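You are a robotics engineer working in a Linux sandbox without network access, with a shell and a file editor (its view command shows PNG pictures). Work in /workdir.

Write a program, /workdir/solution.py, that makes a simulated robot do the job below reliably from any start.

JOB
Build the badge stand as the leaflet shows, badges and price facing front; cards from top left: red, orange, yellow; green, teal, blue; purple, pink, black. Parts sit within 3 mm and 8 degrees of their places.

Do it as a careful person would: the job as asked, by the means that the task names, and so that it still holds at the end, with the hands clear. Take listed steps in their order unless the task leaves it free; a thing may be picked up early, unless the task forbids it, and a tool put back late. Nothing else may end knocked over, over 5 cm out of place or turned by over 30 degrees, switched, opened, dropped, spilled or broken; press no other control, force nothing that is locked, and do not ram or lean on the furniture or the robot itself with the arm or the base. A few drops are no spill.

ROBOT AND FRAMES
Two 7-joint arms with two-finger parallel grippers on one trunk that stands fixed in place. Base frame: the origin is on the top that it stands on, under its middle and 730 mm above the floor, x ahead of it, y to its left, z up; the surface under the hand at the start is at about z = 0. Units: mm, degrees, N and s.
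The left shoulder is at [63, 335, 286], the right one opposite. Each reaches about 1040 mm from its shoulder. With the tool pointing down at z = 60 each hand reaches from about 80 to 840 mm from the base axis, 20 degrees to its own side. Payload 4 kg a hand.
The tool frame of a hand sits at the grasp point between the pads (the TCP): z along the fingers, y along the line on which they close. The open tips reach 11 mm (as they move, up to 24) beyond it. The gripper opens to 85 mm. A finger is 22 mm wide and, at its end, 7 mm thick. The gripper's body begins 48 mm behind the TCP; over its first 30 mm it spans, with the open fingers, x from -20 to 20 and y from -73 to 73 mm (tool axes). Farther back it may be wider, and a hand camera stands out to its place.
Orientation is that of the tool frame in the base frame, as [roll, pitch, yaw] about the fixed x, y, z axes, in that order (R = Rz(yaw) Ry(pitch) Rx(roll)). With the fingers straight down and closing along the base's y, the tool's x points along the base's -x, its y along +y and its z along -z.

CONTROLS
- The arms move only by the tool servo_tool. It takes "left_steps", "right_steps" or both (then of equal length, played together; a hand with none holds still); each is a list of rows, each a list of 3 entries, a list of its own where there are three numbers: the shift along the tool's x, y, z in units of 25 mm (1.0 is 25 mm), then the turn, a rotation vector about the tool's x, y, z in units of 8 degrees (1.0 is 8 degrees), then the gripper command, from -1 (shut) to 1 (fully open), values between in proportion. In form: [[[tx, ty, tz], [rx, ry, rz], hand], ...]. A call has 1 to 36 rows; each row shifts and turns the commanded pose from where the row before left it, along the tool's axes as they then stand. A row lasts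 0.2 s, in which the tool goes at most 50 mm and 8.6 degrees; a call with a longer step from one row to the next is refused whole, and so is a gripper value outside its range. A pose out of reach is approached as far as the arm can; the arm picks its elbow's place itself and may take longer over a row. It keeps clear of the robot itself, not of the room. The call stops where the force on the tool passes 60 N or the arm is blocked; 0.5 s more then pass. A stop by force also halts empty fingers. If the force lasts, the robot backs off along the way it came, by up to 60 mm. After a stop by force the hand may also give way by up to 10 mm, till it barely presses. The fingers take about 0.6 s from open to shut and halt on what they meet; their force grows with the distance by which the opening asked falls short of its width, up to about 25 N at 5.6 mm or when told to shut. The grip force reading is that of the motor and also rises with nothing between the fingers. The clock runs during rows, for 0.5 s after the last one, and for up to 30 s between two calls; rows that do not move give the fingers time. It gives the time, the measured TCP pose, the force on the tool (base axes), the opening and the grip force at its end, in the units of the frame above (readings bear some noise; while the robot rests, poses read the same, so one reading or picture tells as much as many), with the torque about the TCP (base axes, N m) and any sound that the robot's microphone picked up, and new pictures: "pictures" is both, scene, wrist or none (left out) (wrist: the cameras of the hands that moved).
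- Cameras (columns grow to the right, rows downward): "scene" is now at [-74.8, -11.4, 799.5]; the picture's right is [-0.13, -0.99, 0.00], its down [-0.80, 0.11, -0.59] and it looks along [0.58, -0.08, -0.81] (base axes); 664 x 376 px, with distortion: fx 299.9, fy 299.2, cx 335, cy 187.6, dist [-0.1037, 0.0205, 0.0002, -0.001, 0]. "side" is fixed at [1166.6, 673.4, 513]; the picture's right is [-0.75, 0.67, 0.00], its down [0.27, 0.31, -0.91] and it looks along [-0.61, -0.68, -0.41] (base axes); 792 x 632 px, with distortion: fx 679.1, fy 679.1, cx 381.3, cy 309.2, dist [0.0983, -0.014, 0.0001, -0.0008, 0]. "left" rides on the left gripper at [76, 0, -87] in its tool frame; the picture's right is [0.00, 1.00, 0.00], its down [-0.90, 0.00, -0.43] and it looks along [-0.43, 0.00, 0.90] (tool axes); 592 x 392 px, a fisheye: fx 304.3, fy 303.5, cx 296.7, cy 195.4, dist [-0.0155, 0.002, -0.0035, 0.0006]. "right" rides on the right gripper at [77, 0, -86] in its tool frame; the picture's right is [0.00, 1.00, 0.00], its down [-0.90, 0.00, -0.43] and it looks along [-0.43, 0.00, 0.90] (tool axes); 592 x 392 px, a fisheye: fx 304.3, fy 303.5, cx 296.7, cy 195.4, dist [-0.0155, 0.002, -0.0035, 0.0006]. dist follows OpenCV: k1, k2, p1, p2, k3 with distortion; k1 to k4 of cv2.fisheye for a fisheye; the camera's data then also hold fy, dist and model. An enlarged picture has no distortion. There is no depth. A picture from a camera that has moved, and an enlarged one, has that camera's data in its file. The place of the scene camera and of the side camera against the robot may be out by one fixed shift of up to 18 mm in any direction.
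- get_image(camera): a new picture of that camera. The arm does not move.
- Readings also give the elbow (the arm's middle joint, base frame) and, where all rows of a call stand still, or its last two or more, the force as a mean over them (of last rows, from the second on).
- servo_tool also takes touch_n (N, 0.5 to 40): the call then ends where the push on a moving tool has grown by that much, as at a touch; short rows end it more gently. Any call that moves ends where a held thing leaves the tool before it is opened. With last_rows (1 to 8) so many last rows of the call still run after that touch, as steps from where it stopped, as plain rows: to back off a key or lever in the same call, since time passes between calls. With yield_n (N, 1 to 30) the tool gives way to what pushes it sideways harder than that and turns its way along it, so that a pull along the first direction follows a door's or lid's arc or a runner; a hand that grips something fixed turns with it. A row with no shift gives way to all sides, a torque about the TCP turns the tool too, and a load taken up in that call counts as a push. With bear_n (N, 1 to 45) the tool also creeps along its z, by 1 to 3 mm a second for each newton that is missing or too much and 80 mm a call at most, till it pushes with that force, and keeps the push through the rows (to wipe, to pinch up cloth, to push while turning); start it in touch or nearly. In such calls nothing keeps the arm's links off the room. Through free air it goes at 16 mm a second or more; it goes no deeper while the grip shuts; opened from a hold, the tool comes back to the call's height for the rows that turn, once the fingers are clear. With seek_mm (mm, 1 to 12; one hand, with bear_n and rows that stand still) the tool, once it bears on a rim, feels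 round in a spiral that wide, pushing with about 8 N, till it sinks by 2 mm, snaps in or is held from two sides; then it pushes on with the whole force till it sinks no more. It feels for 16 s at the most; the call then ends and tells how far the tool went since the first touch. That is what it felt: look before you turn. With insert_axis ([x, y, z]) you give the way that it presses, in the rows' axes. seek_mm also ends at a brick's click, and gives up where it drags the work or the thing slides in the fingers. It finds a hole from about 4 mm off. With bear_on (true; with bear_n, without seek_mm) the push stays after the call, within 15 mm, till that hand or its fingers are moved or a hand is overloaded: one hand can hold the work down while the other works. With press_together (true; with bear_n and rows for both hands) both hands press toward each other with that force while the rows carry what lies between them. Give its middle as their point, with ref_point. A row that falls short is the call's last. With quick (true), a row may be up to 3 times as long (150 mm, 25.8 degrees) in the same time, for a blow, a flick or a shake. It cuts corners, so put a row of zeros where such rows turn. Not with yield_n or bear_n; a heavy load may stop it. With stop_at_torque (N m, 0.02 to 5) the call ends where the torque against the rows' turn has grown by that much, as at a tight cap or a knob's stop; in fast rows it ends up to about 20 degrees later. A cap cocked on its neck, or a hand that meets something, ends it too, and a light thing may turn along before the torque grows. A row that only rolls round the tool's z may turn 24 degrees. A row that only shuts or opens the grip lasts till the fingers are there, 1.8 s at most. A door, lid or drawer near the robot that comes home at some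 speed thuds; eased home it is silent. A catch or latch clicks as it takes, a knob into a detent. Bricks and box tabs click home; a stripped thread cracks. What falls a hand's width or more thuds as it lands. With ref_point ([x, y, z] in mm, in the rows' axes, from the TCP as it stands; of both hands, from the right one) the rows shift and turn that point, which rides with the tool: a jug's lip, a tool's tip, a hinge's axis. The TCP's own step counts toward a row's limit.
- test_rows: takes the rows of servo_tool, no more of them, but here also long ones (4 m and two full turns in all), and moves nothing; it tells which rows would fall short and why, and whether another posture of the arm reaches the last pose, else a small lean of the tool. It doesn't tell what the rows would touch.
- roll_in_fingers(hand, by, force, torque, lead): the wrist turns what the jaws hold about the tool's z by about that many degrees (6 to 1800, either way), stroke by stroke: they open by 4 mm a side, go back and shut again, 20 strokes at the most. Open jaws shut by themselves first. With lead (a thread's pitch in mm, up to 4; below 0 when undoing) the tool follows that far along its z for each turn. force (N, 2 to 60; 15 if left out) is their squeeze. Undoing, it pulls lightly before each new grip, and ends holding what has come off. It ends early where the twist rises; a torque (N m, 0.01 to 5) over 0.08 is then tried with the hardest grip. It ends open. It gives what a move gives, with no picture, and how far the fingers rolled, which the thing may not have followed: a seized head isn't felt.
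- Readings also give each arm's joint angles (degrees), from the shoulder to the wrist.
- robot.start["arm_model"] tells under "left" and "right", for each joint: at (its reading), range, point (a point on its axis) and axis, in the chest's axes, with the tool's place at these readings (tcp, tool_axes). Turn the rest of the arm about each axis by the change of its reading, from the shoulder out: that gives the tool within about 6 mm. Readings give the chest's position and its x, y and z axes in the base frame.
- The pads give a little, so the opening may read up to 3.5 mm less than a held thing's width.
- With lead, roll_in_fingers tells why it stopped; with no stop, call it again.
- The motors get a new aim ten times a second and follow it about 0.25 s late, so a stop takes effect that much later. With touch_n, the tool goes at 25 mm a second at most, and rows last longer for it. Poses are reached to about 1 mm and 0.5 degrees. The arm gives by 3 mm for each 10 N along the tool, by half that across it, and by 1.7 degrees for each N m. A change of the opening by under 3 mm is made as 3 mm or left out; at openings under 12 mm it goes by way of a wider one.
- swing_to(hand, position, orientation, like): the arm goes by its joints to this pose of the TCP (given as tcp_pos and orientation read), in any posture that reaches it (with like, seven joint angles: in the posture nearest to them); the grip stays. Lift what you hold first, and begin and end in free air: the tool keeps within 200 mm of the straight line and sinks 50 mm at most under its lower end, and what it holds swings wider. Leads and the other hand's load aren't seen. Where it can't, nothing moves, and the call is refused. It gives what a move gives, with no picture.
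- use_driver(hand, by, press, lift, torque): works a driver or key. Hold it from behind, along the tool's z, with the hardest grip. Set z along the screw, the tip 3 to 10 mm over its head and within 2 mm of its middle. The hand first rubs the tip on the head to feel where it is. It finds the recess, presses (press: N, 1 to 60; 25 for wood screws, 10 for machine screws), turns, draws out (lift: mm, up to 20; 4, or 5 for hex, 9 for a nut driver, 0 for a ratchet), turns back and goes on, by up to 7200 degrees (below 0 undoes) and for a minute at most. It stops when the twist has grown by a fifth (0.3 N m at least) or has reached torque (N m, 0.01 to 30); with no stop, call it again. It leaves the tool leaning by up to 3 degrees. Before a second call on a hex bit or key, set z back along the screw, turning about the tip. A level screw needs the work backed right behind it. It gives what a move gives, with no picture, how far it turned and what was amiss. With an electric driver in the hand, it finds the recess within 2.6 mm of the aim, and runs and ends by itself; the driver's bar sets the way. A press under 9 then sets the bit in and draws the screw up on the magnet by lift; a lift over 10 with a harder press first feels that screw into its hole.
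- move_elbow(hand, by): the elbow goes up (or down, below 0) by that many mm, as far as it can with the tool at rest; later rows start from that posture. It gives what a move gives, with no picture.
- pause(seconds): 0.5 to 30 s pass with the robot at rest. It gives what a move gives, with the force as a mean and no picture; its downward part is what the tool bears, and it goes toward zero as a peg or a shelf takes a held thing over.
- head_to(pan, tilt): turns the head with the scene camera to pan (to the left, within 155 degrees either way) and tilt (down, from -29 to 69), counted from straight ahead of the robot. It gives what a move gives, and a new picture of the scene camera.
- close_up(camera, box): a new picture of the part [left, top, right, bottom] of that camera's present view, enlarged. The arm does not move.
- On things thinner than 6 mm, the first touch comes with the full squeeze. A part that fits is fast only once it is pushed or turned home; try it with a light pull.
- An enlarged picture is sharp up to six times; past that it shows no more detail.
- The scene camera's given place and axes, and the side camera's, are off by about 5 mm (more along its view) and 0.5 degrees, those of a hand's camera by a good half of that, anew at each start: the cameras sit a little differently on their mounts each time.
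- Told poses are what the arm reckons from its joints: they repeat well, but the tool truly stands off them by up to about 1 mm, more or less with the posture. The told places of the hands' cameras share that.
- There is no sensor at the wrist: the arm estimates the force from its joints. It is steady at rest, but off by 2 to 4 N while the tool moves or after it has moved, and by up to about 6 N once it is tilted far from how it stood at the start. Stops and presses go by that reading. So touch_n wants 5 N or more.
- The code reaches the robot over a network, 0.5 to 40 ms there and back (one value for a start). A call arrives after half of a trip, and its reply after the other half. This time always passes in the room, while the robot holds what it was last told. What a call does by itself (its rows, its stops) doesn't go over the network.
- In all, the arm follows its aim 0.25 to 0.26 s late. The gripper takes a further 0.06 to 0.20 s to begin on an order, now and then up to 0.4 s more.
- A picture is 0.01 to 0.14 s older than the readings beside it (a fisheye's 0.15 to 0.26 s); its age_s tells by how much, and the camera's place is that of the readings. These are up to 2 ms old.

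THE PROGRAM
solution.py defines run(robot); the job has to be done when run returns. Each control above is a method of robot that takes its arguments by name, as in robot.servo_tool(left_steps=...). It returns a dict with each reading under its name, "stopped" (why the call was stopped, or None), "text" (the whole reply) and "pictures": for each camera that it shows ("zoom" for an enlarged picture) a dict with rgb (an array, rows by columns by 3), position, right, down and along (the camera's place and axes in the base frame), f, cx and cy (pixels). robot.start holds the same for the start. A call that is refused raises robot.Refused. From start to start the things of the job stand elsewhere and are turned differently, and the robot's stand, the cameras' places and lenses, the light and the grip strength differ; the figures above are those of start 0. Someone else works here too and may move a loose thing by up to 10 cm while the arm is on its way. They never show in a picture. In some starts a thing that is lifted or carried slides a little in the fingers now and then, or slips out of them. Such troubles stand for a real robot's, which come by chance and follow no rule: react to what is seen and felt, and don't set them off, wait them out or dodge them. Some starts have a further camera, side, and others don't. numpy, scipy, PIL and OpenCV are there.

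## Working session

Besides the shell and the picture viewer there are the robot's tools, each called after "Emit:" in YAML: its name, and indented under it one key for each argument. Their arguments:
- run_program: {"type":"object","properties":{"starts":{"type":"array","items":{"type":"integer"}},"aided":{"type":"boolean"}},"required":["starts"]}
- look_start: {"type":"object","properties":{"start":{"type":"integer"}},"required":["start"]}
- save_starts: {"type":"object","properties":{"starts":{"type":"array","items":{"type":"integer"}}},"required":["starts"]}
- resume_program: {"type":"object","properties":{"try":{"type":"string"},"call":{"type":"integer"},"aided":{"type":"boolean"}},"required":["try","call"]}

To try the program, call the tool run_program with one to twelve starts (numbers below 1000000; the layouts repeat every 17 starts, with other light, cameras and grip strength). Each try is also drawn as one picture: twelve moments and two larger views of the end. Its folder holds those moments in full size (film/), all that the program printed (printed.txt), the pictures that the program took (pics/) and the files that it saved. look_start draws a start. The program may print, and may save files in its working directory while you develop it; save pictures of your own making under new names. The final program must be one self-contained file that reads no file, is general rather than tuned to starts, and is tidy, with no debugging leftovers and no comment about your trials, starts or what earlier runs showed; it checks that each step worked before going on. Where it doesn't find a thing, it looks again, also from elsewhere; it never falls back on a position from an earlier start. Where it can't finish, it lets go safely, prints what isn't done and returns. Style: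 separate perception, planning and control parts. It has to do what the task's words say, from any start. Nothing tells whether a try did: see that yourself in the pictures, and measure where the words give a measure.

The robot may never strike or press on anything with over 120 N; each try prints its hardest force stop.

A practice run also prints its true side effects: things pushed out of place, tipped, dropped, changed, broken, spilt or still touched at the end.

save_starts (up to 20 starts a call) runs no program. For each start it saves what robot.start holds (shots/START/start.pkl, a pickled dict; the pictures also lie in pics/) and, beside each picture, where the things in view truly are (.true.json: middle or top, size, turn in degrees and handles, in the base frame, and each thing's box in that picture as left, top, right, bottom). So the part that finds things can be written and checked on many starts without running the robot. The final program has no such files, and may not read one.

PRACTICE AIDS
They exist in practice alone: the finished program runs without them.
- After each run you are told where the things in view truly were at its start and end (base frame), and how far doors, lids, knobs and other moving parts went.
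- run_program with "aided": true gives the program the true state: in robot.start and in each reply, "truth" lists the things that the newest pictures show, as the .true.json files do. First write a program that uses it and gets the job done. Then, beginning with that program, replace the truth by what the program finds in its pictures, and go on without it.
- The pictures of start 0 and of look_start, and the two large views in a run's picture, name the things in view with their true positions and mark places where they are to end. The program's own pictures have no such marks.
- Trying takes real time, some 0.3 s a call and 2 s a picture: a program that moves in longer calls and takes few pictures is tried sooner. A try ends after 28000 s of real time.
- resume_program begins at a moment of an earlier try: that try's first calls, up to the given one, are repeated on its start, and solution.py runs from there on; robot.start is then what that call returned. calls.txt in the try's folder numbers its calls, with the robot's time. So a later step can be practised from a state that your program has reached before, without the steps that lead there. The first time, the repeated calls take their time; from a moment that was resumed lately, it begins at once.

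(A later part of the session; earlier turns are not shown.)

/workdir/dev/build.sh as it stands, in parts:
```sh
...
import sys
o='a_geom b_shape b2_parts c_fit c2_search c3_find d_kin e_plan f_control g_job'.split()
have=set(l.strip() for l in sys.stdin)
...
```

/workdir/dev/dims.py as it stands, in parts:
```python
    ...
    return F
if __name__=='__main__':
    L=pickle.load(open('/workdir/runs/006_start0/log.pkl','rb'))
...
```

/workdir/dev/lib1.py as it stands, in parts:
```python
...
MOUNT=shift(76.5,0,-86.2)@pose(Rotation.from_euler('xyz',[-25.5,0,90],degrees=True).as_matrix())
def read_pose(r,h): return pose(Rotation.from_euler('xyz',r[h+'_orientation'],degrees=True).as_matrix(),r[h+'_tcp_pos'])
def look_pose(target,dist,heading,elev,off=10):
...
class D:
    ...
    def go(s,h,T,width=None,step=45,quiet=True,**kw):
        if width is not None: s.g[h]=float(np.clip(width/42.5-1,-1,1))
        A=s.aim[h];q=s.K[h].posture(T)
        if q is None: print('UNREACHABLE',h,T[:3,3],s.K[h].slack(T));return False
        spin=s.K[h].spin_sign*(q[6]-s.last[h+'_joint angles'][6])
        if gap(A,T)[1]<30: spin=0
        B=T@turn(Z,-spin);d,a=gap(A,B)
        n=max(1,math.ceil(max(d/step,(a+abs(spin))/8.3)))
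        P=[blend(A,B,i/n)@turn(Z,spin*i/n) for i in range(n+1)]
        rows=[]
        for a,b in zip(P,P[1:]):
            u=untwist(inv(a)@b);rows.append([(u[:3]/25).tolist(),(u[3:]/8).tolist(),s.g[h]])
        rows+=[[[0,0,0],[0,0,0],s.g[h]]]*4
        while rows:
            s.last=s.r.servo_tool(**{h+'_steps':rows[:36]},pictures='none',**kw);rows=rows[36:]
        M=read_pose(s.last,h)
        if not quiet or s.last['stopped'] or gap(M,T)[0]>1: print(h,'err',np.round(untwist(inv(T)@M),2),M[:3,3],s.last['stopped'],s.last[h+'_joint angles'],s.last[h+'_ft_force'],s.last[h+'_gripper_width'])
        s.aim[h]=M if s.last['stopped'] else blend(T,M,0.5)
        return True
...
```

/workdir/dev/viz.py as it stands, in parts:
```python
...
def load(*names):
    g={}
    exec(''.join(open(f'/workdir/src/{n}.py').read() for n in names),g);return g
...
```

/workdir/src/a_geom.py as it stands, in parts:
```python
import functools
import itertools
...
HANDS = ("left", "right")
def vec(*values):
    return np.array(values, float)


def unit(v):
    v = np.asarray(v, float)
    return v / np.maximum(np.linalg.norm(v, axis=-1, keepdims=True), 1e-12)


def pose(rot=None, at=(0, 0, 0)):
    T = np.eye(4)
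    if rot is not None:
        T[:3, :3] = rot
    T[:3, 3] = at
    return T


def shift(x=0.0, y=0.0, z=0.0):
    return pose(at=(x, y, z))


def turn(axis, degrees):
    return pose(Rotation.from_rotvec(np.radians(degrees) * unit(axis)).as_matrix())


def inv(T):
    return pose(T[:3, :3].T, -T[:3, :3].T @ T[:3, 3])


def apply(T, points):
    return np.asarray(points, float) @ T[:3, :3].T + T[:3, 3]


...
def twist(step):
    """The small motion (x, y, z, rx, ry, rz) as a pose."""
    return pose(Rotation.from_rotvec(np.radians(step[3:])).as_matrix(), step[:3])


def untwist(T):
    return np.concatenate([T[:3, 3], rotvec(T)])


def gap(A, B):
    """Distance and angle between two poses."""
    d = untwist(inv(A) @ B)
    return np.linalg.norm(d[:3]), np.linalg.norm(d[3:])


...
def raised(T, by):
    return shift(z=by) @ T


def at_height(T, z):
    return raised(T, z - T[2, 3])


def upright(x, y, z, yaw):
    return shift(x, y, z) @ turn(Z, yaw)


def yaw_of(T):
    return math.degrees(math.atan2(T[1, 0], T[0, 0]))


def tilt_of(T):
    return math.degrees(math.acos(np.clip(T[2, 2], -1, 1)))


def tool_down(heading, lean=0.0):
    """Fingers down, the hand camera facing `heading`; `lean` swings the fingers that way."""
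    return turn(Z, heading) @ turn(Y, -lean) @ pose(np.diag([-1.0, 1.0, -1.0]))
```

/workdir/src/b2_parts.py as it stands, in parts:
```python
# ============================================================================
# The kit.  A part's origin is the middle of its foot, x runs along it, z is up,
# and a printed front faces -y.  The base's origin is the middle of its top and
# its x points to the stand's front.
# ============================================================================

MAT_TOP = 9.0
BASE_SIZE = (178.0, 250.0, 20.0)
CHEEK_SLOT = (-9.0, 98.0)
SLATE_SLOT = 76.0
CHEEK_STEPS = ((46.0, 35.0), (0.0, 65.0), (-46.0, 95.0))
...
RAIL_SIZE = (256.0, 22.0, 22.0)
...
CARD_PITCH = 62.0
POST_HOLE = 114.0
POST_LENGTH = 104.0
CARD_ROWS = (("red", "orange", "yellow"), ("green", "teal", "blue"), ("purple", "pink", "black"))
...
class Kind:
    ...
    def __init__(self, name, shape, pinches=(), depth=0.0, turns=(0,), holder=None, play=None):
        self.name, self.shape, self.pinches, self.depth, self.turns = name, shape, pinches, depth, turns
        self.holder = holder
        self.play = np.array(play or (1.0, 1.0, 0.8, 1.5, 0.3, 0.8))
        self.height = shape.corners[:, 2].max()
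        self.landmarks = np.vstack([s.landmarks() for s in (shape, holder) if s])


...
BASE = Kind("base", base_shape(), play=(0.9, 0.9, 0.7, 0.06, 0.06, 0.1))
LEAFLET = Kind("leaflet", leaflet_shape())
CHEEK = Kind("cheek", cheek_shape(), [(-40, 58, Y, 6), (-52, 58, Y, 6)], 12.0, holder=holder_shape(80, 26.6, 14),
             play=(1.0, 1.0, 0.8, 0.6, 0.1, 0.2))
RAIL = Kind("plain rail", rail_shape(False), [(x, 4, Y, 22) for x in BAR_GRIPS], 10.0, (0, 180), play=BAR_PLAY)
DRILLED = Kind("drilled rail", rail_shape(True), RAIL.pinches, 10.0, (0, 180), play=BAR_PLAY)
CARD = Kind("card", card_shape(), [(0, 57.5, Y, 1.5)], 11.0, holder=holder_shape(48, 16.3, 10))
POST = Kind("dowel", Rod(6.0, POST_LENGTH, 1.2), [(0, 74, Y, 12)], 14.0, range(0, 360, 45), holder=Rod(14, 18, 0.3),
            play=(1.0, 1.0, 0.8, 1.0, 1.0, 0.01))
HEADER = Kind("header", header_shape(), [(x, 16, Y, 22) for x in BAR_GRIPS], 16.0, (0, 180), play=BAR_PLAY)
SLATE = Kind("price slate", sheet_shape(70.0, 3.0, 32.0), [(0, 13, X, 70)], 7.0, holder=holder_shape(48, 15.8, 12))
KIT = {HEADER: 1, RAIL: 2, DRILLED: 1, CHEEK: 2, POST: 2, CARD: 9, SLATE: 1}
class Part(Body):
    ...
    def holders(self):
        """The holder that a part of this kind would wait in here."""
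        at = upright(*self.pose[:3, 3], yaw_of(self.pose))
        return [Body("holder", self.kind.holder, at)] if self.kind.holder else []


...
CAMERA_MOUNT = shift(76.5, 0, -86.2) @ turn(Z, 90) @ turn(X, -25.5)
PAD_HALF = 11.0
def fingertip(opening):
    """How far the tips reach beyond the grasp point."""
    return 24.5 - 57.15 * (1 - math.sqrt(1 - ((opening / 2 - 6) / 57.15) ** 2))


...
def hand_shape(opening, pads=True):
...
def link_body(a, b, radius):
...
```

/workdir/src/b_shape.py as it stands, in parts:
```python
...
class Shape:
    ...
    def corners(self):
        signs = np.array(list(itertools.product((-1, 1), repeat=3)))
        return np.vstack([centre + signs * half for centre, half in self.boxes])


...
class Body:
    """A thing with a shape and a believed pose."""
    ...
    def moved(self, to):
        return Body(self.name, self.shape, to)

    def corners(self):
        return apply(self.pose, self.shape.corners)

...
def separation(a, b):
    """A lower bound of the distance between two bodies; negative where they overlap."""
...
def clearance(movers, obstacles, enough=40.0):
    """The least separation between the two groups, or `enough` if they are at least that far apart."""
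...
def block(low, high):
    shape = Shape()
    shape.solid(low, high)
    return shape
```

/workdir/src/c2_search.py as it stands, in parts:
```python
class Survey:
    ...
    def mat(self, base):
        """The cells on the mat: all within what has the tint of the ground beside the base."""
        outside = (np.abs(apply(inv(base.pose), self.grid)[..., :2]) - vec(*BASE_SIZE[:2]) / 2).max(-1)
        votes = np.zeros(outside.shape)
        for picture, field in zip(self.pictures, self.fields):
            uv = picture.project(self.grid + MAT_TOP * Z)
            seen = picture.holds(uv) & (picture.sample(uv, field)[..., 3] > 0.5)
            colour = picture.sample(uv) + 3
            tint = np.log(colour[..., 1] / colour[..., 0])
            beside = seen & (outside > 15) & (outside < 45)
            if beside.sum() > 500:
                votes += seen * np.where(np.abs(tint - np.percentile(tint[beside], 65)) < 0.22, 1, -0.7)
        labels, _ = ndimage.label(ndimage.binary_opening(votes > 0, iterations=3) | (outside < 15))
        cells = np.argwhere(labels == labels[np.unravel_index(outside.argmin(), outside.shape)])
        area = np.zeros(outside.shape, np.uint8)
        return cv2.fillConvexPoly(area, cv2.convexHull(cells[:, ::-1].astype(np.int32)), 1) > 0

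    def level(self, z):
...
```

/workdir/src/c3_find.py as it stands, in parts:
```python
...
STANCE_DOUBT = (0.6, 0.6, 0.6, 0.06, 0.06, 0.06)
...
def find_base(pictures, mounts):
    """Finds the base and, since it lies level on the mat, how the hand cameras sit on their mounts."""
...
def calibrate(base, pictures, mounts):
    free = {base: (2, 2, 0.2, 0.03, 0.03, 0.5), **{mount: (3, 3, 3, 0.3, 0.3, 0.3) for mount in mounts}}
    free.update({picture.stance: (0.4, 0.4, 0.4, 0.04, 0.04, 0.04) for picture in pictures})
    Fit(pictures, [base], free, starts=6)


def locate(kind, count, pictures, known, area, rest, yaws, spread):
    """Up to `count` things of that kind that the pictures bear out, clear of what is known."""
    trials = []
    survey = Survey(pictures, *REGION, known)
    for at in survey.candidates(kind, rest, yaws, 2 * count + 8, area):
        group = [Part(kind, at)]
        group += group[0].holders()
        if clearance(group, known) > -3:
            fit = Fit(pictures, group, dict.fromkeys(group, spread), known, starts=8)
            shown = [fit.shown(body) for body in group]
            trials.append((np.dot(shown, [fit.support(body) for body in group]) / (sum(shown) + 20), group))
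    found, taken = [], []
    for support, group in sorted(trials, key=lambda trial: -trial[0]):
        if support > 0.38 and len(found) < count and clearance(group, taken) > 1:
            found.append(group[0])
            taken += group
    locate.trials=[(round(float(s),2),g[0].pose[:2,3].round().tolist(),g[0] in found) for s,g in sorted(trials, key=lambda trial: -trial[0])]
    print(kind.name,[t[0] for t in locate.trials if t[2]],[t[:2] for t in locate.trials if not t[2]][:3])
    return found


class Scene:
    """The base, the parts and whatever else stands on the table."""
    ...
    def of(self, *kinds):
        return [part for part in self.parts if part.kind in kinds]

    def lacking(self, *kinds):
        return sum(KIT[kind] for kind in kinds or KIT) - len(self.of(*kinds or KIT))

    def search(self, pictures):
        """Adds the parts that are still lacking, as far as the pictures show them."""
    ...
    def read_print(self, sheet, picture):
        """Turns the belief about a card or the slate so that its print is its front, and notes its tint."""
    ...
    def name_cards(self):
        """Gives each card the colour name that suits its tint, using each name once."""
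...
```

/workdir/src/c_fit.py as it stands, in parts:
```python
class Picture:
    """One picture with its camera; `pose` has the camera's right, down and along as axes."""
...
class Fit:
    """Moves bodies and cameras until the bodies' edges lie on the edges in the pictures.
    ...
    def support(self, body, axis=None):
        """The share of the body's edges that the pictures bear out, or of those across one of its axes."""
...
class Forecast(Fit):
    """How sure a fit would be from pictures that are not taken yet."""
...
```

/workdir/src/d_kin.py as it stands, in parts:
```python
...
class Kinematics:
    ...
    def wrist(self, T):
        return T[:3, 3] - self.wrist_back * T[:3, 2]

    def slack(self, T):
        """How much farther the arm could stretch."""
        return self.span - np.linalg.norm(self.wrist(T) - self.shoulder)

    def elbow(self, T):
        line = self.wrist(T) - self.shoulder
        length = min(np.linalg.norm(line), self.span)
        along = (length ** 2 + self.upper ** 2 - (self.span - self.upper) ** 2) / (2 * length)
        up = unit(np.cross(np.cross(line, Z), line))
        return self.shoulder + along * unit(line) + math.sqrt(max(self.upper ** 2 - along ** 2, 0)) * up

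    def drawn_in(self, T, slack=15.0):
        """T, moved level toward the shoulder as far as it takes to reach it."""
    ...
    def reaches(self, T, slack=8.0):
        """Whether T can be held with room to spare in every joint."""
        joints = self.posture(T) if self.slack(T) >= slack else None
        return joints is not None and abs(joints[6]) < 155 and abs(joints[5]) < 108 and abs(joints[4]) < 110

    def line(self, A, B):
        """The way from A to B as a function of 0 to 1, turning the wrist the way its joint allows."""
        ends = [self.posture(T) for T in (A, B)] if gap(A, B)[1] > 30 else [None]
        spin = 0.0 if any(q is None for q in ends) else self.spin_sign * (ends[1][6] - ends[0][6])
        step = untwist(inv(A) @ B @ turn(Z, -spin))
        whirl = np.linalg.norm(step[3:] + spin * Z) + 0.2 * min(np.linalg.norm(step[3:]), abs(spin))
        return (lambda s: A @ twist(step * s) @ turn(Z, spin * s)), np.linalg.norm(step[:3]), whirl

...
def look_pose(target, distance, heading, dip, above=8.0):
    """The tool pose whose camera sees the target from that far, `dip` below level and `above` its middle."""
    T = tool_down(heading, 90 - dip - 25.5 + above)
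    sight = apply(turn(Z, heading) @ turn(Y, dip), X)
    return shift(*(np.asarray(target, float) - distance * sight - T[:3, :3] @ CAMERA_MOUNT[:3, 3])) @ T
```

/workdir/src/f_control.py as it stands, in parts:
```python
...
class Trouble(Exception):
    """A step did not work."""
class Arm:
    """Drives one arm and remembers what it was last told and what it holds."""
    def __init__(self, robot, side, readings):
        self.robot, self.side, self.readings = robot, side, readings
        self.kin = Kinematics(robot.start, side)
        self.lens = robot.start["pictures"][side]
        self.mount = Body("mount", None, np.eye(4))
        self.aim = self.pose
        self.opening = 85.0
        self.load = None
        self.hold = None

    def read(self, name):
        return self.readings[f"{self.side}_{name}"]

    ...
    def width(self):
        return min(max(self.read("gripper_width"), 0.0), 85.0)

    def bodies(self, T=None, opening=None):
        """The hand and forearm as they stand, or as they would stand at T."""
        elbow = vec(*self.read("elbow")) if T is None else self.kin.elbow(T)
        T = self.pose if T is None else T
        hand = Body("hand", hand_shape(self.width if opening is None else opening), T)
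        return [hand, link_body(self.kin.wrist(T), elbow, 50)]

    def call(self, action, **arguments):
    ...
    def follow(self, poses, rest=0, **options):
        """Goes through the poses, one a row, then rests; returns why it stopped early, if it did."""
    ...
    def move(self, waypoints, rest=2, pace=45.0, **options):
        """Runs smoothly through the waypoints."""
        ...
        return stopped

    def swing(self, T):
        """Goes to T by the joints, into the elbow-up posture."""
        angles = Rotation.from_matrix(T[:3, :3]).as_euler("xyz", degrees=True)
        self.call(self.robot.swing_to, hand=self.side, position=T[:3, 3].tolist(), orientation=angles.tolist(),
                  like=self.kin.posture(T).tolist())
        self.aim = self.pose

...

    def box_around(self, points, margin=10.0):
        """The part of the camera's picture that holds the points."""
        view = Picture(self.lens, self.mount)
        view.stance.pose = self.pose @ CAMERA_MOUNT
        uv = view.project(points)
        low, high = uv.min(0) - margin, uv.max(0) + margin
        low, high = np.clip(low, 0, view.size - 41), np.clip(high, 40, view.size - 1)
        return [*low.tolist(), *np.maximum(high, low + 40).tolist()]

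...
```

View /tmp/m.png

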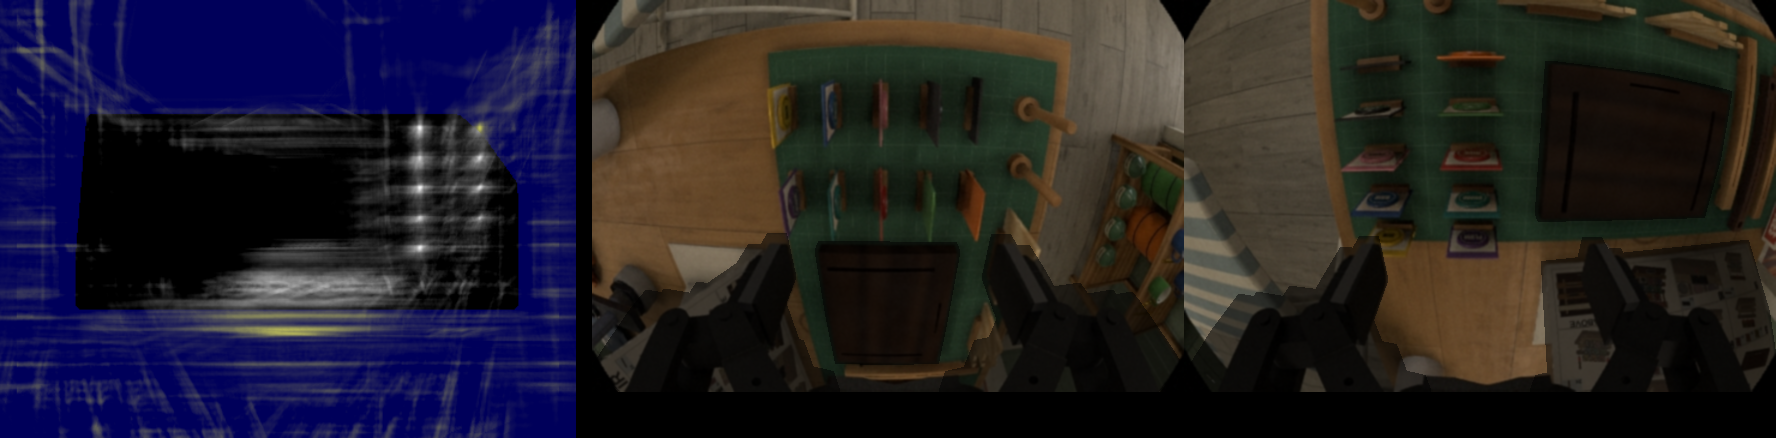

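```bash
cd /workdir && python3 - <<'EOF'
p='src/c2_search.py';s=open(p).read()
s=s.replace('''        area = np.zeros(outside.shape, np.uint8)
        return cv2.fillConvexPoly(area, cv2.convexHull(cells[:, ::-1].astype(np.int32)), 1) > 0
''','''        outline = cv2.boxPoints(cv2.minAreaRect(cells[:, ::-1].astype(np.int32))).astype(np.int32)
        return cv2.fillConvexPoly(np.zeros(outside.shape, np.uint8), outline, 1) > 0
''').replace('"""The cells on the mat: all within what has the tint of the ground beside the base."""','"""The cells on the mat: the rectangle round what has the tint of the ground beside the base."""')
open(p,'w').write(s.rstrip()+'\n\n\n')
p='src/c3_find.py';s=open(p).read()
s=''.join(l for l in s.splitlines(True) if 'locate.trials' not in l)
open(p,'w').write(s)
p='src/f_control.py';s=open(p).read()
s=s.replace('''        hand = Body("hand", hand_shape(self.width if opening is None else opening), T)
        return [hand, link_body(self.kin.wrist(T), elbow, 50)]
''','''        hand = Body("hand", hand_shape(round(self.width if opening is None else opening)), T)
        return [hand, link_body(self.kin.wrist(T), elbow, 50)]

    def laden(self, T):
        """The hand, the forearm and the load, as they would stand at T."""
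        if self.load is None:
            return self.bodies(T, max(self.width, self.opening))
        return self.bodies(T) + [self.load.moved(T @ self.hold)]
''')
s=s.replace('''    def box_around(self, points, margin=10.0):
        """The part of the camera's picture that holds the points."""
        view = Picture(self.lens, self.mount)
        view.stance.pose = self.pose @ CAMERA_MOUNT
''','''    def view(self, T, screens=()):
        """What the camera would cover with the tool at T."""
        view = copy.copy(self.lens)
        view.stance, view.screens = Body("stance", None, T @ CAMERA_MOUNT), list(screens)
        return view

    def box_around(self, points, margin=8.0):
        """The part of the camera's picture that holds the points."""
        view = self.view(self.pose)
''')
s=s.replace('''        self.lens = robot.start["pictures"][side]
        self.mount = Body("mount", None, np.eye(4))
''','''        self.mount = Body("mount", None, np.eye(4))
        self.lens = Picture(robot.start["pictures"][side], self.mount)
        self.sign = 1 if side == "left" else -1
''')
open(p,'w').write(s)
p='src/a_geom.py';s=open(p).read();s=s.replace("import functools","import copy\nimport functools")
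s=s.replace('''def tool_down(''','''def levelled(T):
    return upright(*T[:3, 3], yaw_of(T))


def spanning(a, b):
    """The pose midway between two points, with x from one to the other and z up."""
    along = unit(b - a)
    side = unit(np.cross(Z, along))
    return pose(np.array([along, side, np.cross(along, side)]).T, (a + b) / 2)


def tool_down(''')
open(p,'w').write(s)
p='src/b2_parts.py';s=open(p).read()
s=s.replace('''        at = upright(*self.pose[:3, 3], yaw_of(self.pose))
        return [Body("holder", self.kind.holder, at)] if self.kind.holder else []''','''        return [Body("holder", self.kind.holder, levelled(self.pose))] if self.kind.holder else []''')
open(p,'w').write(s)
EOF
cat > src/e_plan.py <<'EOF'
class Seat:
    """A place in the stand: the kind of part it takes, the seats that carry it, and the part once it is in."""

    def __init__(self, name, kind, bearers=(), mouth=None):
        self.name, self.kind, self.bearers, self.mouth = name, kind, bearers, mouth
        self.part = None
        self.turn = 0

    def carriers(self):
        return [seat.part for seat in self.bearers]

    def goal(self, above=None):
        """The part's pose when it is home, or when its foot is that far above the mouth."""
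        mouth = self.mouth(*(part.pose for part in self.carriers()))
        return mouth @ shift(z=-self.kind.depth if above is None else above) @ turn(Z, self.turn)

    def error(self, part, above=None):
        """The part's offset from its goal, in the goal's axes."""
        return untwist(inv(self.goal(above)) @ part.pose)

    def scope(self, part):
        """Points round the part and the nearby bits of what carries it."""
        back = inv(self.goal(0))
        reach = np.abs(self.kind.shape.corners).max(0) + 32
        near = [np.clip(apply(back, carrier.corners()), -reach, reach) for carrier in self.carriers()]
        return np.vstack([part.corners(), *(apply(inv(back), points) for points in near)])


def leaflet_steps(base):
    """The seats in the leaflet's order.  Facing the stand's front, left to right is along the base's y."""

    def fixed(T):
        return lambda carrier: carrier @ T

    def bridging(point):
        return lambda left, right: spanning(apply(left, point), apply(right, point))

    ground = Seat("base", BASE)
    ground.part = base
    sides = (("left", -1), ("right", 1))
    cheeks = [Seat(f"{name} cheek", CHEEK, [ground], fixed(shift(CHEEK_SLOT[0], s * CHEEK_SLOT[1])))
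              for name, s in sides]
    rails = [Seat(f"{name} rail", kind, cheeks, bridging(vec(x, 0, top)))
             for name, kind, (x, top) in zip(("low", "middle", "top"), (RAIL, RAIL, DRILLED), CHEEK_STEPS)]
    cards = [Seat(f"{colour} card", CARD, [rail], fixed(shift((i - 1) * CARD_PITCH, 0, RAIL_SIZE[2])))
             for row, rail in zip(CARD_ROWS, rails[::-1]) for i, colour in enumerate(row)]
    posts = [Seat(f"{name} dowel", POST, rails[-1:], fixed(shift(s * POST_HOLE, 0, RAIL_SIZE[2]))) for name, s in sides]
    header = Seat("header", HEADER, posts, bridging(vec(0, 0, POST_LENGTH)))
    slate = Seat("price slate", SLATE, [ground], fixed(shift(SLATE_SLOT) @ turn(Z, 90)))
    return [*cheeks, *rails, *cards, *posts, header, slate]


class Grip:
    """A way for one arm to hold a part: the tool's pose in the part's frame, and the jaws' width."""

    def __init__(self, arm, part, pinch, heading, lean):
        x, low, _, self.width = pinch
        self.arm, self.part = arm, part
        tool, tip = tool_down(heading, lean), fingertip(self.width)
        pad = tool[:3, 2] * (tip - 8)
        height = low - tip * tool[2, 2] + PAD_HALF * abs(tool[2, 0])
        self.tool = shift(x - pad[0], -pad[1], height) @ tool
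        self.opening = self.pick_turn = self.place_turn = None

    def at(self, part_pose):
        return part_pose @ self.tool


def grip_options(arms, part):
    """Grips on the part with their costs: upright, central and by the nearer arm is cheapest."""
    first = part.kind.pinches[0][0]
    for arm, pinch, flip, lean in itertools.product(arms, part.kind.pinches, (0, 180), range(-45, 46, 5)):
        cost = abs(lean) / 8 + abs(pinch[0] - first) / 25 - arm.sign * part.pose[1, 3] / 400
        yield cost, (arm, part, pinch, flip + (90 if pinch[2] is X else 0), lean)


def workable(grip, at, turns, lift, obstacles, margin):
    """The turn of the part, and the widest opening, with which the hand reaches and fits there."""
    kin, part = grip.arm.kin, grip.part
    options = [(turn_, grip.at(at @ turn(Z, turn_))) for turn_ in turns]
    for turn_, T in sorted(options, key=lambda option: -option[1][0, 0] - kin.slack(option[1]) / 100):
        if kin.slack(raised(T, lift)) > 6 and kin.reaches(T) and kin.reaches(raised(T, lift), 6):
            for opening in (grip.width + 2 * spare for spare in (7.5, 5.5, 4)):
                own = Body("hand", hand_shape(round(grip.width), False), grip.tool)
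                if separation(own, part.moved(np.eye(4))) > 1 and \
                        clearance(grip.arm.bodies(T, opening), obstacles) >= margin:
                    return turn_, opening
    return None


def choose_grip(arms, parts, seat, scene):
    """The cheapest grip on one of the parts that works both where it is and at its seat."""
    options = sorted((option for part in parts for option in grip_options(arms, part)), key=lambda option: option[0])
    seat.turn, kind = 0, seat.kind
    for margin in (4.0, 1.5):
        for _, option in options:
            grip = Grip(*option)
            obstacles = scene.bodies(grip.part)
            pick = workable(grip, levelled(grip.part.pose), kind.turns, LIFT, obstacles, margin)
            place = pick and workable(grip, seat.goal(), kind.turns, kind.depth + HIGH_HOVER, obstacles, margin)
            if place:
                grip.pick_turn, grip.place_turn, grip.opening = pick[0], place[0], min(pick[1], place[1])
                return grip
    return None


def room(arm, T, obstacles, other):
    """How far the arm and its load stay from the things, and less by a margin from the other arm."""
    movers = arm.laden(T)
    return min(clearance(movers, obstacles), clearance(movers, other, 60) - 20)


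def route(arm, goal, obstacles, other):
    """Waypoints that take the arm up, across and down to the goal clear of everything, or None."""
    kin = arm.kin

    def clear(A, B, margin):
        way, length, whirl = kin.line(A, B)
        stops = (way(s) for s in np.linspace(0, 1, 2 + int(length / 20 + whirl / 6)))
        return all(kin.slack(T) > 2 and room(arm, T, obstacles, other) >= margin for T in stops)

    ends = (arm.aim, goal)
    margins = [min(8.0, room(arm, T, obstacles, other) - 1.5) for T in ends]
    if margins[1] < -3:
        return None
    for height in np.arange(max(T[2, 3] for T in ends), 420, 20):
        tops = [kin.drawn_in(at_height(T, height), min(15, kin.slack(T))) for T in ends]
        if clear(*tops, 16) and all(clear(T, top, margin) for T, top, margin in zip(ends, tops, margins)):
            return [T for T, before in zip([*tops, goal], [arm.aim, *tops]) if max(gap(before, T)) > 0.5]
    return None


def parked(arm):
    return shift(480, arm.sign * 320, 330) @ tool_down(-arm.sign * 90)


def viewpoints(arm, target, obstacles, other, headings, dips, distances):
    """Poses from which the arm can look at the target, well clear of everything."""
    for heading, dip, distance, above in itertools.product(headings, dips, distances, (8, -12)):
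        T = look_pose(target, distance, heading, dip, above)
        if arm.kin.slack(T) > 12 and T[2, 2] < -0.6 and T[2, 3] > 120:
            bodies = arm.bodies(T, 85)
            if clearance(bodies, obstacles) > 25 and clearance(bodies, other, 60) > 45 and arm.kin.reaches(T):
                yield T


def choose_lookout(observer, worker, worker_poses, seat, part, obstacles):
    """The observer's pose that, with the worker's own camera, pins down the hovering part best."""
    held = part.moved(seat.goal(LOW_HOVER))
    at_work = worker.bodies(worker_poses[0], seat.kind.pinches[0][3])
    busy = [body for T in worker_poses for body in worker.bodies(T, 40)]
    foot = seat.kind.shape.corners[seat.kind.shape.corners[:, 2] < 1][[0, -1]]

    def doubt(T):
        views = [worker.view(worker_poses[0], at_work), observer.view(T, at_work + observer.bodies(T, 85))]
        free = {held: HOLD_DOUBT, views[1].stance: STANCE_DOUBT}
        return Forecast(views, [held, *seat.carriers()], free, obstacles).doubt(held, foot)

    headings = -observer.sign * np.arange(50, 211, 20)
    options = [(doubt(T), T) for T in viewpoints(observer, held.pose[:3, 3], [*obstacles, held], busy,
                                                 headings, (35, 50, 65), (240, 320, 400))]
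    stay = observer.bodies(observer.aim, 85)
    if clearance(stay, [*obstacles, held]) > 25 and clearance(stay, busy, 60) > 45:
        options.append((0.85 * doubt(observer.aim), observer.aim))
    return min(options, key=lambda option: option[0])[1] if options else None


EOF
python3 - <<'EOF'
p='/workdir/src/d_kin.py';s=open(p).read()
s=s.replace('''# ============================================================================


class Kinematics''','''# ============================================================================

LIFT = 22.0
HIGH_HOVER = 12.0
LOW_HOVER = 4.0
HOLD_DOUBT = (2.0, 0.5, 2.0, 0.4, 2.0, 0.4)


class Kinematics''')
open(p,'w').write(s)
EOF
cat > src/g_job.py <<'EOF'
class Builder:
    """Builds the stand with both arms: one works while the other watches."""

    def __init__(self, robot):
        readings = dict(robot.start)
        self.arms = [Arm(robot, side, readings) for side in HANDS]
        self.scene = None
        self.seats = []

    def other(self, arm):
        return self.arms[arm is self.arms[0]]

    def picture(self, arm, points=None):
        return arm.picture([body for each in self.arms for body in each.bodies()], points)

    # ---- getting about ----

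    def travel(self, arm, goal, rest=3):
        """Takes the arm to the goal over everything, sending the other arm aside if it is in the way."""
        other = self.other(arm)
        obstacles = self.scene.bodies(arm.load) if self.scene else []
        path = route(arm, goal, obstacles, other.bodies())
        if path is None and other.load is None and max(gap(other.aim, parked(other))) > 5:
            aside = route(other, parked(other), obstacles, arm.bodies())
            if aside is not None:
                other.move(aside, 0)
                path = route(arm, goal, obstacles, other.bodies())
        if path is None:
            raise Trouble(f"the {arm.side} arm finds no clear way")
        stopped = arm.move(path, rest)
        if stopped or gap(arm.pose, goal)[0] > 6:
            raise Trouble(f"the {arm.side} arm did not arrive: {stopped}")

    # ---- looking round ----

    def sweep(self, stations):
        pictures = []
        for arm in self.arms:
            for x, y, z, heading in stations:
                self.travel(arm, arm.kin.drawn_in(shift(x, arm.sign * y, z) @ tool_down(arm.sign * heading)))
                pictures.append(self.picture(arm))
            self.travel(arm, parked(arm), 0)
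        return pictures

    def survey(self):
        """Finds the base, calibrates the hand cameras on it, and finds all the parts."""
        for arm in self.arms:
            arm.move([at_height(arm.aim, max(arm.aim[2, 3], 340))], 0)
            arm.swing(parked(arm))
        mounts = [arm.mount for arm in self.arms]
        pictures = self.sweep(SWEEPS[0])
        base = find_base(pictures, mounts)
        if base is None:
            raise Trouble("the base is not to be seen")
        close = []
        for arm in self.arms:
            for heading, dip in ((-90, 70), (180, 85), (90, 80)):
                T = look_pose(base.pose[:3, 3], 290, arm.sign * heading, dip)
                if arm.kin.reaches(T):
                    self.travel(arm, T)
                    close.append(self.picture(arm, apply(base.pose, BASE.shape.corners * 1.15)))
            self.travel(arm, parked(arm), 0)
        calibrate(base, pictures + close, mounts)
        self.scene = Scene(base, pictures)
        self.seats = leaflet_steps(base)
        self.scene.search(pictures)
        self.read_prints()
        if self.scene.lacking():
            raise Trouble("not all parts are to be seen")
        self.scene.name_cards()

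    def read_prints(self):
        """Looks at the faces of the cards and the slate."""
        for _ in range(6):
            unread = [part for part in self.scene.of(CARD, SLATE) if part.tint is None]
            if not unread:
                return
            first = unread[0]
            facing = -first.pose[:3, 1] * np.sign(-first.pose[0, 1])
            near = [part for part in unread if abs(part.pose[:3, 1] @ facing) > 0.8
                    and gap(part.pose, first.pose)[0] < 300]
            points = np.vstack([part.corners() for part in near])
            target = (points.min(0) + points.max(0)) / 2
            heading = math.degrees(math.atan2(-facing[1], -facing[0]))
            arm = self.arms[int(target[1] < 0)]
            poses = viewpoints(arm, target, self.scene.bodies(), [], heading + vec(0, 20, -20), (55, 62), (300, 240))
            T = next(poses, None)
            if T is None:
                raise Trouble("no view of the cards")
            self.travel(arm, T)
            picture = self.picture(arm, points)
            for part in near:
                fit = Fit([picture], [part], {part: (1, 1, 0.5, 1, 0.2, 1)}, self.scene.bodies(), starts=8)
                self.scene.read_print(part, picture)

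    # ---- one part ----

    def fit_in(self, seat):
        taken = [each.part for each in self.seats]
        parts = [part for part in self.scene.of(seat.kind)
                 if part not in taken and (seat.kind is not CARD or part.name == seat.name)]
        grip = choose_grip(self.arms, parts, seat, self.scene)
        if grip is None:
            raise Trouble(f"no grip for the {seat.name}")
        worker, observer, part = grip.arm, self.other(grip.arm), grip.part
        part.pose = part.pose @ turn(Z, grip.pick_turn)
        seat.turn = grip.place_turn
        work = [grip.at(seat.goal(h)) for h in (LOW_HOVER, 70)] + [grip.at(raised(part.pose, 60))]
        lookout = choose_lookout(observer, worker, work, seat, part, self.scene.bodies(part))
        observer.opening = 85.0
        if lookout is not observer.aim:
            self.travel(observer, parked(observer) if lookout is None else lookout)
        self.pick(grip)
        self.travel(worker, seat.goal(HIGH_HOVER) @ inv(worker.hold))
        if lookout is not None and max(gap(observer.aim, lookout)) > 5:
            self.travel(observer, lookout)
        for _ in range(4):
            self.line_up(worker, seat)
            if self.press_home(worker, seat):
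                break
            worker.move([raised(worker.aim, LOW_HOVER + 3 - seat.error(part, 0)[2])], 3, pace=4)
        else:
            raise Trouble(f"the {seat.name} does not go in")
        self.release(worker, grip.opening)
        self.measure(worker, seat, part, seat.kind.play)
        part.pose = part.pose @ turn(Z, -seat.turn)
        seat.part, seat.turn = part, 0

    def pick(self, grip):
        arm, part = grip.arm, grip.part
        clear = part.kind.height - grip.tool[2, 3] + fingertip(grip.width) + 10
        arm.opening = grip.opening
        self.travel(arm, arm.kin.drawn_in(raised(grip.at(levelled(part.pose)), clear + (20 if part.kind.holder else 55))))
        picture = self.picture(arm, part.corners() if part.kind.holder else None)
        spread = (1.5, 1.5, 0.8, 1.5, 0.1, 1) if part.kind.holder else (2, 2, 0.8, 0.3, 0.2, 1)
        fit = Fit([picture], [part], {part: spread}, self.scene.bodies())
        if fit.support(part) < 0.3:
            raise Trouble(f"the {part.name} is not where it was")
        at = grip.at(levelled(part.pose))
        over = arm.kin.drawn_in(raised(at, clear), 4)
        if arm.move([over], 0, pace=15) or arm.move([raised(at, min(clear, LIFT)), at], 1, pace=5, touch_n=8):
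            raise Trouble(f"the fingers met something at the {part.name}")
        arm.grip(0)
        if not grip.width - 3.5 < arm.read("gripper_width") < grip.width + 2 or arm.read("gripper_width") < 0.6:
            raise Trouble(f"the {part.name} is not between the fingers")
        hold = inv(arm.pose) @ levelled(part.pose)
        arm.load, arm.hold = part, squared(hold, inv(grip.tool))
        if arm.move([raised(arm.aim, LIFT)], 0, pace=5):
            raise Trouble(f"the {part.name} does not come up")

    def measure(self, worker, seat, part, spread):
        """Measures the part against what carries it, with both hand cameras."""
        own, second = (self.picture(arm, seat.scope(part)) for arm in (worker, self.other(worker)))
        free = {part: spread, second.stance: STANCE_DOUBT, **{each: each.kind.play for each in seat.carriers()}}
        return Fit([own, second], [part, *seat.carriers()], free, self.scene.bodies(), starts=40)

    def line_up(self, arm, seat):
        """Brings the held part right over its seat."""
        part = arm.load
        for attempt in range(5):
            sure = 0.4 if attempt else 1.0
            spread = doubt_in_hand(arm.hold, sure * np.array(HOLD_DOUBT))
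            self.measure(arm, seat, part, spread)
            arm.hold = inv(arm.pose) @ part.pose
            miss = apply(inv(seat.goal(0)) @ part.pose, seat.kind.foot) - seat.kind.foot
            if attempt and np.abs(miss[:, :2]).max() < 0.7 and np.ptp(miss[:, 2]) < 1.2:
                return
            arm.creep(seat.goal(LOW_HOVER) @ inv(arm.hold))

    def press_home(self, arm, seat):
        """Lowers the part until it is home or meets something; tells whether it is home."""
        kind, part = seat.kind, arm.load
        start = seat.error(part, 0)[2]
        heights = np.arange(start - 1.5, -kind.depth - 3.5, -1.5)
        stopped = arm.follow([seat.goal(h) @ inv(arm.hold) for h in heights], 1, touch_n=6)
        return seat.error(part, 0)[2] < -4

    def release(self, arm, opening):
        arm.move([raised(arm.pose, 1.0)], 1)
        part, arm.load = arm.load, None
        arm.grip(opening)
        clear = part.corners()[:, 2].max() - arm.pose[2, 3] + fingertip(opening) + 12
        arm.move([raised(arm.aim, min(clear, LIFT)), arm.kin.drawn_in(raised(arm.aim, clear), 6)], 3, pace=10)


SWEEPS = (((520, 290, 250, -90), (640, 110, 250, -90), (690, 230, 250, 180), (530, 210, 250, 180)),)


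def run(robot):
    builder = Builder(robot)
    try:
        builder.survey()
        for seat in builder.seats:
            builder.fit_in(seat)
    except Trouble as trouble:
        print(trouble)
EOF
python3 - <<'EOF'
p='/workdir/src/e_plan.py';s=open(p).read()
s=s.replace('''def grip_options(''','''def squared(hold, planned):
    """The part's pose in the hand once the pads have centred it and turned it flat against them."""
    step = untwist(hold @ inv(planned))
    return twist(step * vec(1, 0, 1, 0, 1, 0)) @ planned


def doubt_in_hand(hold, spread):
    """Spreads along and about the tool's axes at the pads, as a covariance in the held part's axes."""
    pads = inv(hold) @ shift(z=12)
    R, lever = pads[:3, :3], np.cross(np.eye(3), pads[:3, 3])
    carry = np.block([[R, np.radians(lever @ R)], [np.zeros((3, 3)), R]])
    return carry @ np.diag(np.square(spread)) @ carry.T


def grip_options(''')
s=s.replace("    foot = seat.kind.shape.corners[seat.kind.shape.corners[:, 2] < 1][[0, -1]]\n","")
s=s.replace("free = {held: HOLD_DOUBT, views","free = {held: doubt_in_hand(inv(worker_poses[0]) @ held.pose, HOLD_DOUBT), views").replace(".doubt(held, foot)",".doubt(held, seat.kind.foot)")
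open(p,'w').write(s)
p='/workdir/src/b2_parts.py';s=open(p).read()
s=s.replace('''        self.landmarks =''','''        self.foot = np.outer((-1, 1), X * shape.corners[:, 0].max())
        self.landmarks =''')
open(p,'w').write(s)
p='/workdir/src/f_control.py';s=open(p).read()
s=s.replace('''    def swing(self, T):''','''    def creep(self, T):
        """Goes to a pose close by; the arm ignores the smallest steps, so it comes in from above."""
        return self.move([raised(T, 3), T], 3, pace=4)

    def swing(self, T):''')
open(p,'w').write(s)
EOF
cat > dev/t_plan.py <<'EOF'
import pickle,sys,time,json,numpy as np,glob
sys.path.insert(0,'dev');from viz import *
g=load(*'a_geom b_shape b2_parts c_fit c2_search c3_find d_kin e_plan f_control g_job'.split());globals().update(g)
np.set_printoptions(suppress=True,precision=1,linewidth=200)
# check the covariance carry
H=inv(shift(3,2,60)@tool_down(20,10));sp=vec(0,0,0,0,2,0);C=doubt_in_hand(H,sp);print(np.sqrt(np.diag(C)),untwist(inv(H)@shift(z=12)@twist(sp)@shift(z=-12)@H),C[0,4],C[1,3])
class R: pass
def world(st):
    r=R();r.start=pickle.load(open(f'shots/{st}/start.pkl','rb'));b=Builder(r)
    things={}
    for f in glob.glob(f'shots/{st}/pics/*.true.json'):
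        for t in json.load(open(f))['things']: things[(t['name'],tuple(t['centre']))]=t
    dx=[t for t in things.values() if 'cheek' in t['name']][0]['centre'][0]-725
    S=Scene.__new__(Scene);S.base=Part(BASE,upright(569+dx,15,29,0));S.parts=[];S.fixtures=[Part(LEAFLET,upright(385+min(dx,0)*.7,-100,3,88)@turn(X,-29))]
    for t in things.values():
        n=t['name'];k=CHEEK if 'cheek' in n else RAIL if 'plain' in n else DRILLED if 'drill' in n else POST if 'dowel' in n else HEADER if 'header' in n else SLATE if 'slate' in n else CARD if 'card' in n else None
        if k is None: continue
        p=Part(k,upright(t['centre'][0]-3*(k is CARD),t['centre'][1],t['foot_top_z'][0],-90 if k is CHEEK else t['yaw']))
        if k is CARD:p.name=n.replace(' badge','')
        S.parts.append(p)
    for n,x,y in(('pink',563,320),('black',613,320),('red',563,220),('orange',663,220),('green',613,220),('teal',513,220),('purple',463,220),('yellow',463,320),('blue',513,320)):
        if not any(p.name==n+' card' for p in S.parts): p=Part(CARD,upright(x-3+dx,y,9,90));p.name=n+' card';S.parts.append(p)
    for p in S.parts:S.fixtures+=p.holders()
    b.scene=S;b.seats=leaflet_steps(S.base);return b
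if __name__=='__main__':
  for st in map(int,sys.argv[1:]):
    b=world(st);S=b.scene;print('start',st,S.lacking())
    def put(a,T,w=85):
        a.aim=T;a.readings[a.side+'_tcp_pos']=T[:3,3];a.readings[a.side+'_orientation']=Rotation.from_matrix(T[:3,:3]).as_euler('xyz',degrees=True);a.readings[a.side+'_elbow']=a.kin.elbow(T);a.readings[a.side+'_gripper_width']=w
    for a in b.arms:
        put(a,parked(a))
        def mv(path,rest=0,a=a,**k):
            if path: put(a,path[-1],a.width if a.load else a.opening);a.tops=max(T[2,3] for T in path)
        a.move=mv
    for seat in b.seats:
        t=time.time();taken=[e.part for e in b.seats]
        parts=[p for p in S.of(seat.kind) if p not in taken and (seat.kind is not CARD or p.name==seat.name)]
        gr=choose_grip(b.arms,parts,seat,S);t1=time.time()-t
        if gr is None: print(seat.name,'NO GRIP');seat.part=parts[0];parts[0].pose=seat.goal();continue
        w,o,part=gr.arm,b.other(gr.arm),gr.part;part.pose=part.pose@turn(Z,gr.pick_turn);seat.turn=gr.place_turn
        work=[gr.at(seat.goal(h)) for h in (LOW_HOVER,70)]+[gr.at(raised(part.pose,60))]
        lo=choose_lookout(o,w,work,seat,part,S.bodies(part));t2=time.time()-t;o.opening=85;msg=''
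        try:
            if lo is not o.aim: b.travel(o,lo if lo is not None else parked(o))
            w.opening=gr.opening;clear=part.kind.height-gr.tool[2,3]+fingertip(gr.width)+10
            b.travel(w,w.kin.drawn_in(raised(gr.at(levelled(part.pose)),clear+20)))
            put(w,raised(gr.at(levelled(part.pose)),LIFT),gr.width);w.load=part;w.hold=inv(gr.tool)
            b.travel(w,gr.at(seat.goal(HIGH_HOVER)));msg=f'top {w.tops:.0f}'
            if lo is not None and max(gap(o.aim,lo))>5: msg+=' observer was sent aside';b.travel(o,lo)
        except Trouble as e: msg=str(e)
        w.load=None;put(w,w.kin.drawn_in(raised(gr.at(seat.goal()),clear)),gr.opening)
        P=gr.at(seat.goal());hd=lambda T:round(math.degrees(math.atan2(-T[1,0],-T[0,0])))
        print(f'{seat.name:12s}{w.side:6s}from{part.pose[:2,3]} x={gr.tool[0,3]:.0f} lean={180-tilt_of(gr.tool):.0f} open={gr.opening} hd={hd(P)} | look',None if lo is None else ((lo@CAMERA_MOUNT)[:3,3]-seat.goal()[:3,3],hd(lo),round(180-tilt_of(lo))),msg,f'{t1:.1f} {t2:.1f} {time.time()-t:.1f}')
        part.pose=seat.goal()@turn(Z,-seat.turn);seat.turn=0;seat.part=part
EOF
python3 dev/t_plan.py 0 15
```

```text
[1.6 0.6 0.2 0.7 1.9 0. ] [-1.6 -0.6  0.2 -0.7  1.9 -0. ] -2.9702744667515084 0.3934851241518351
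start 0 0
left cheek  left  from[725. 125.] x=-39 lean=5 open=21.0 hd=0 | look (array([-168.5, -200.8,  199.5]), 50, 37) top 144 0.0 1.0 1.3
right cheek left  from[725. -45.] x=-46 lean=20 open=21.0 hd=0 | look (array([ -89.7, -246.3,  199.5]), 70, 18) top 186 observer was sent aside 0.1 0.6 1.6
low rail    right from[ 575. -267.] x=0 lean=0 open=37.0 hd=-90 | look (array([-210.6,  251. ,  243.4]), -50, 37) top 132 0.0 0.7 1.1
middle rail right from[ 575. -157.] x=1 lean=5 open=37.0 hd=-90 | look (array([168.5, 200.8, 197.5]), -130, 18) top 163 0.0 1.4 2.2
top rail    right from[ 575. -212.] x=0 lean=0 open=37.0 hd=-90 | look (array([214.5, 200.8, 167.5]), -130, 18) top 172 0.0 0.8 1.1
red card    left  from[560. 220.] x=0 lean=0 open=16.5 hd=90 | look (array([-168.5, -200.8,  198.5]), 50, 37) top 238 0.0 0.6 0.8
orange card left  from[660. 220.] x=0 lean=0 open=16.5 hd=90 | look (array([-168.5, -262.8,  198.5]), 50, 37) top 298 0.0 0.6 0.8
yellow card left  from[460. 320.] x=0 lean=0 open=16.5 hd=90 | look (array([-168.5, -200.8,  198.5]), 50, 37) top 298 0.0 0.5 0.9
green card  left  from[610. 220.] x=0 lean=0 open=12.5 hd=90 | look (array([-168.5, -200.8,  198.5]), 50, 37) top 208 0.6 1.1 1.2
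teal card   left  from[510. 220.] x=0 lean=0 open=12.5 hd=90 | look (array([-168.5, -262.8,  198.5]), 50, 37) top 288 0.7 1.2 1.4
blue card   left  from[510. 320.] x=0 lean=0 open=12.5 hd=90 | look (array([-168.5, -324.8,  198.5]), 50, 37) top 268 0.8 1.2 1.5
purple card left  from[460. 220.] x=0 lean=0 open=12.5 hd=90 | look (array([-214.5, -200.8,  228.5]), 50, 37) top 298 0.8 1.2 1.5
pink card   left  from[560. 320.] x=0 lean=0 open=12.5 hd=90 | look (array([-214.5, -262.8,  228.5]), 50, 37) top 238 0.7 1.1 1.4
black card  left  from[610. 320.] x=0 lean=0 open=12.5 hd=90 | look (array([-214.5, -324.8,  228.5]), 50, 37) top 238 0.7 1.0 1.3
left dowel  left  from[725. 325.] x=0 lean=0 open=23.0 hd=180 | look (array([-168.5, -200.8,  201.5]), 50, 18) top 314 0.0 1.0 1.4
right dowel left  from[725. 255.] x=0 lean=0 open=23.0 hd=180 | look (array([ -89.7, -246.3,  201.5]), 70, 18) top 254 0.0 0.8 1.0
header      right from[ 575. -322.] x=0 lean=0 open=37.0 hd=-90 | look (array([-168.5,  200.8,  203.5]), -50, 37) top 286 0.0 0.5 0.8
price slate left  from[660. 320.] x=0 lean=0 open=85.0 hd=180 | look (array([-165.3, -197. ,  317.4]), 50, 22) top 91 0.0 0.5 0.8
start 15 0
left cheek NO GRIP
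right cheek NO GRIP
low rail    right from[ 625. -267.] x=0 lean=0 open=37.0 hd=-90 | look (array([-210.6,  251. ,  243.4]), -50, 37) top 132 0.0 0.5 0.8
middle rail NO GRIP
top rail    right from[ 625. -212.] x=0 lean=0 open=37.0 hd=-90 | look (array([-118.6,  251. ,  183.4]), -50, 37) top 172 0.0 0.6 0.9
red card    left  from[610. 220.] x=0 lean=0 open=16.5 hd=90 | look (array([-168.5, -200.8,  198.5]), 50, 37) top 238 0.0 0.5 0.8
orange card left  from[710. 220.] x=0 lean=0 open=16.5 hd=90 | look (array([-168.5, -262.8,  198.5]), 50, 37) top 298 0.0 0.5 0.7
yellow card left  from[510. 320.] x=0 lean=0 open=16.5 hd=90 | look (array([-168.5, -200.8,  198.5]), 50, 37) top 298 0.0 0.5 1.0
green card  left  from[660. 220.] x=0 lean=0 open=12.5 hd=90 | look (array([-168.5, -200.8,  198.5]), 50, 37) top 208 0.6 1.1 1.3
teal card   left  from[560. 220.] x=0 lean=0 open=12.5 hd=90 | look (array([-168.5, -262.8,  198.5]), 50, 37) top 288 0.7 1.1 1.3
blue card   left  from[560. 320.] x=0 lean=0 open=12.5 hd=90 | look (array([-168.5, -324.8,  198.5]), 50, 37) top 268 0.7 1.0 1.3
purple card left  from[510. 220.] x=1 lean=5 open=12.5 hd=90 | look (array([-214.5, -200.8,  228.5]), 50, 37) top 299 0.7 1.3 1.5
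pink card   left  from[610. 320.] x=0 lean=0 open=12.5 hd=90 | look (array([-214.5, -262.8,  228.5]), 50, 37) top 238 0.5 0.9 1.2
black card  left  from[660. 320.] x=0 lean=0 open=12.5 hd=90 | look (array([-214.5, -324.8,  228.5]), 50, 37) top 238 0.5 0.7 1.0
left dowel  left  from[775. 325.] x=1 lean=5 open=23.0 hd=180 | look (array([ -89.7, -246.3,  201.5]), 70, 18) top 315 0.0 0.9 1.3
right dowel left  from[775. 255.] x=1 lean=5 open=23.0 hd=180 | look (array([ -89.7, -246.3,  201.5]), 70, 18) top 255 0.0 0.7 0.9
header      right from[ 625. -322.] x=0 lean=0 open=37.0 hd=-90 | look (array([-168.5,  200.8,  203.5]), -50, 37) top 286 0.0 0.4 0.7
price slate left  from[710. 320.] x=0 lean=0 open=85.0 hd=180 | look (array([-165.3, -197. ,  317.4]), 50, 22) top 171 0.0 0.4 0.8
```

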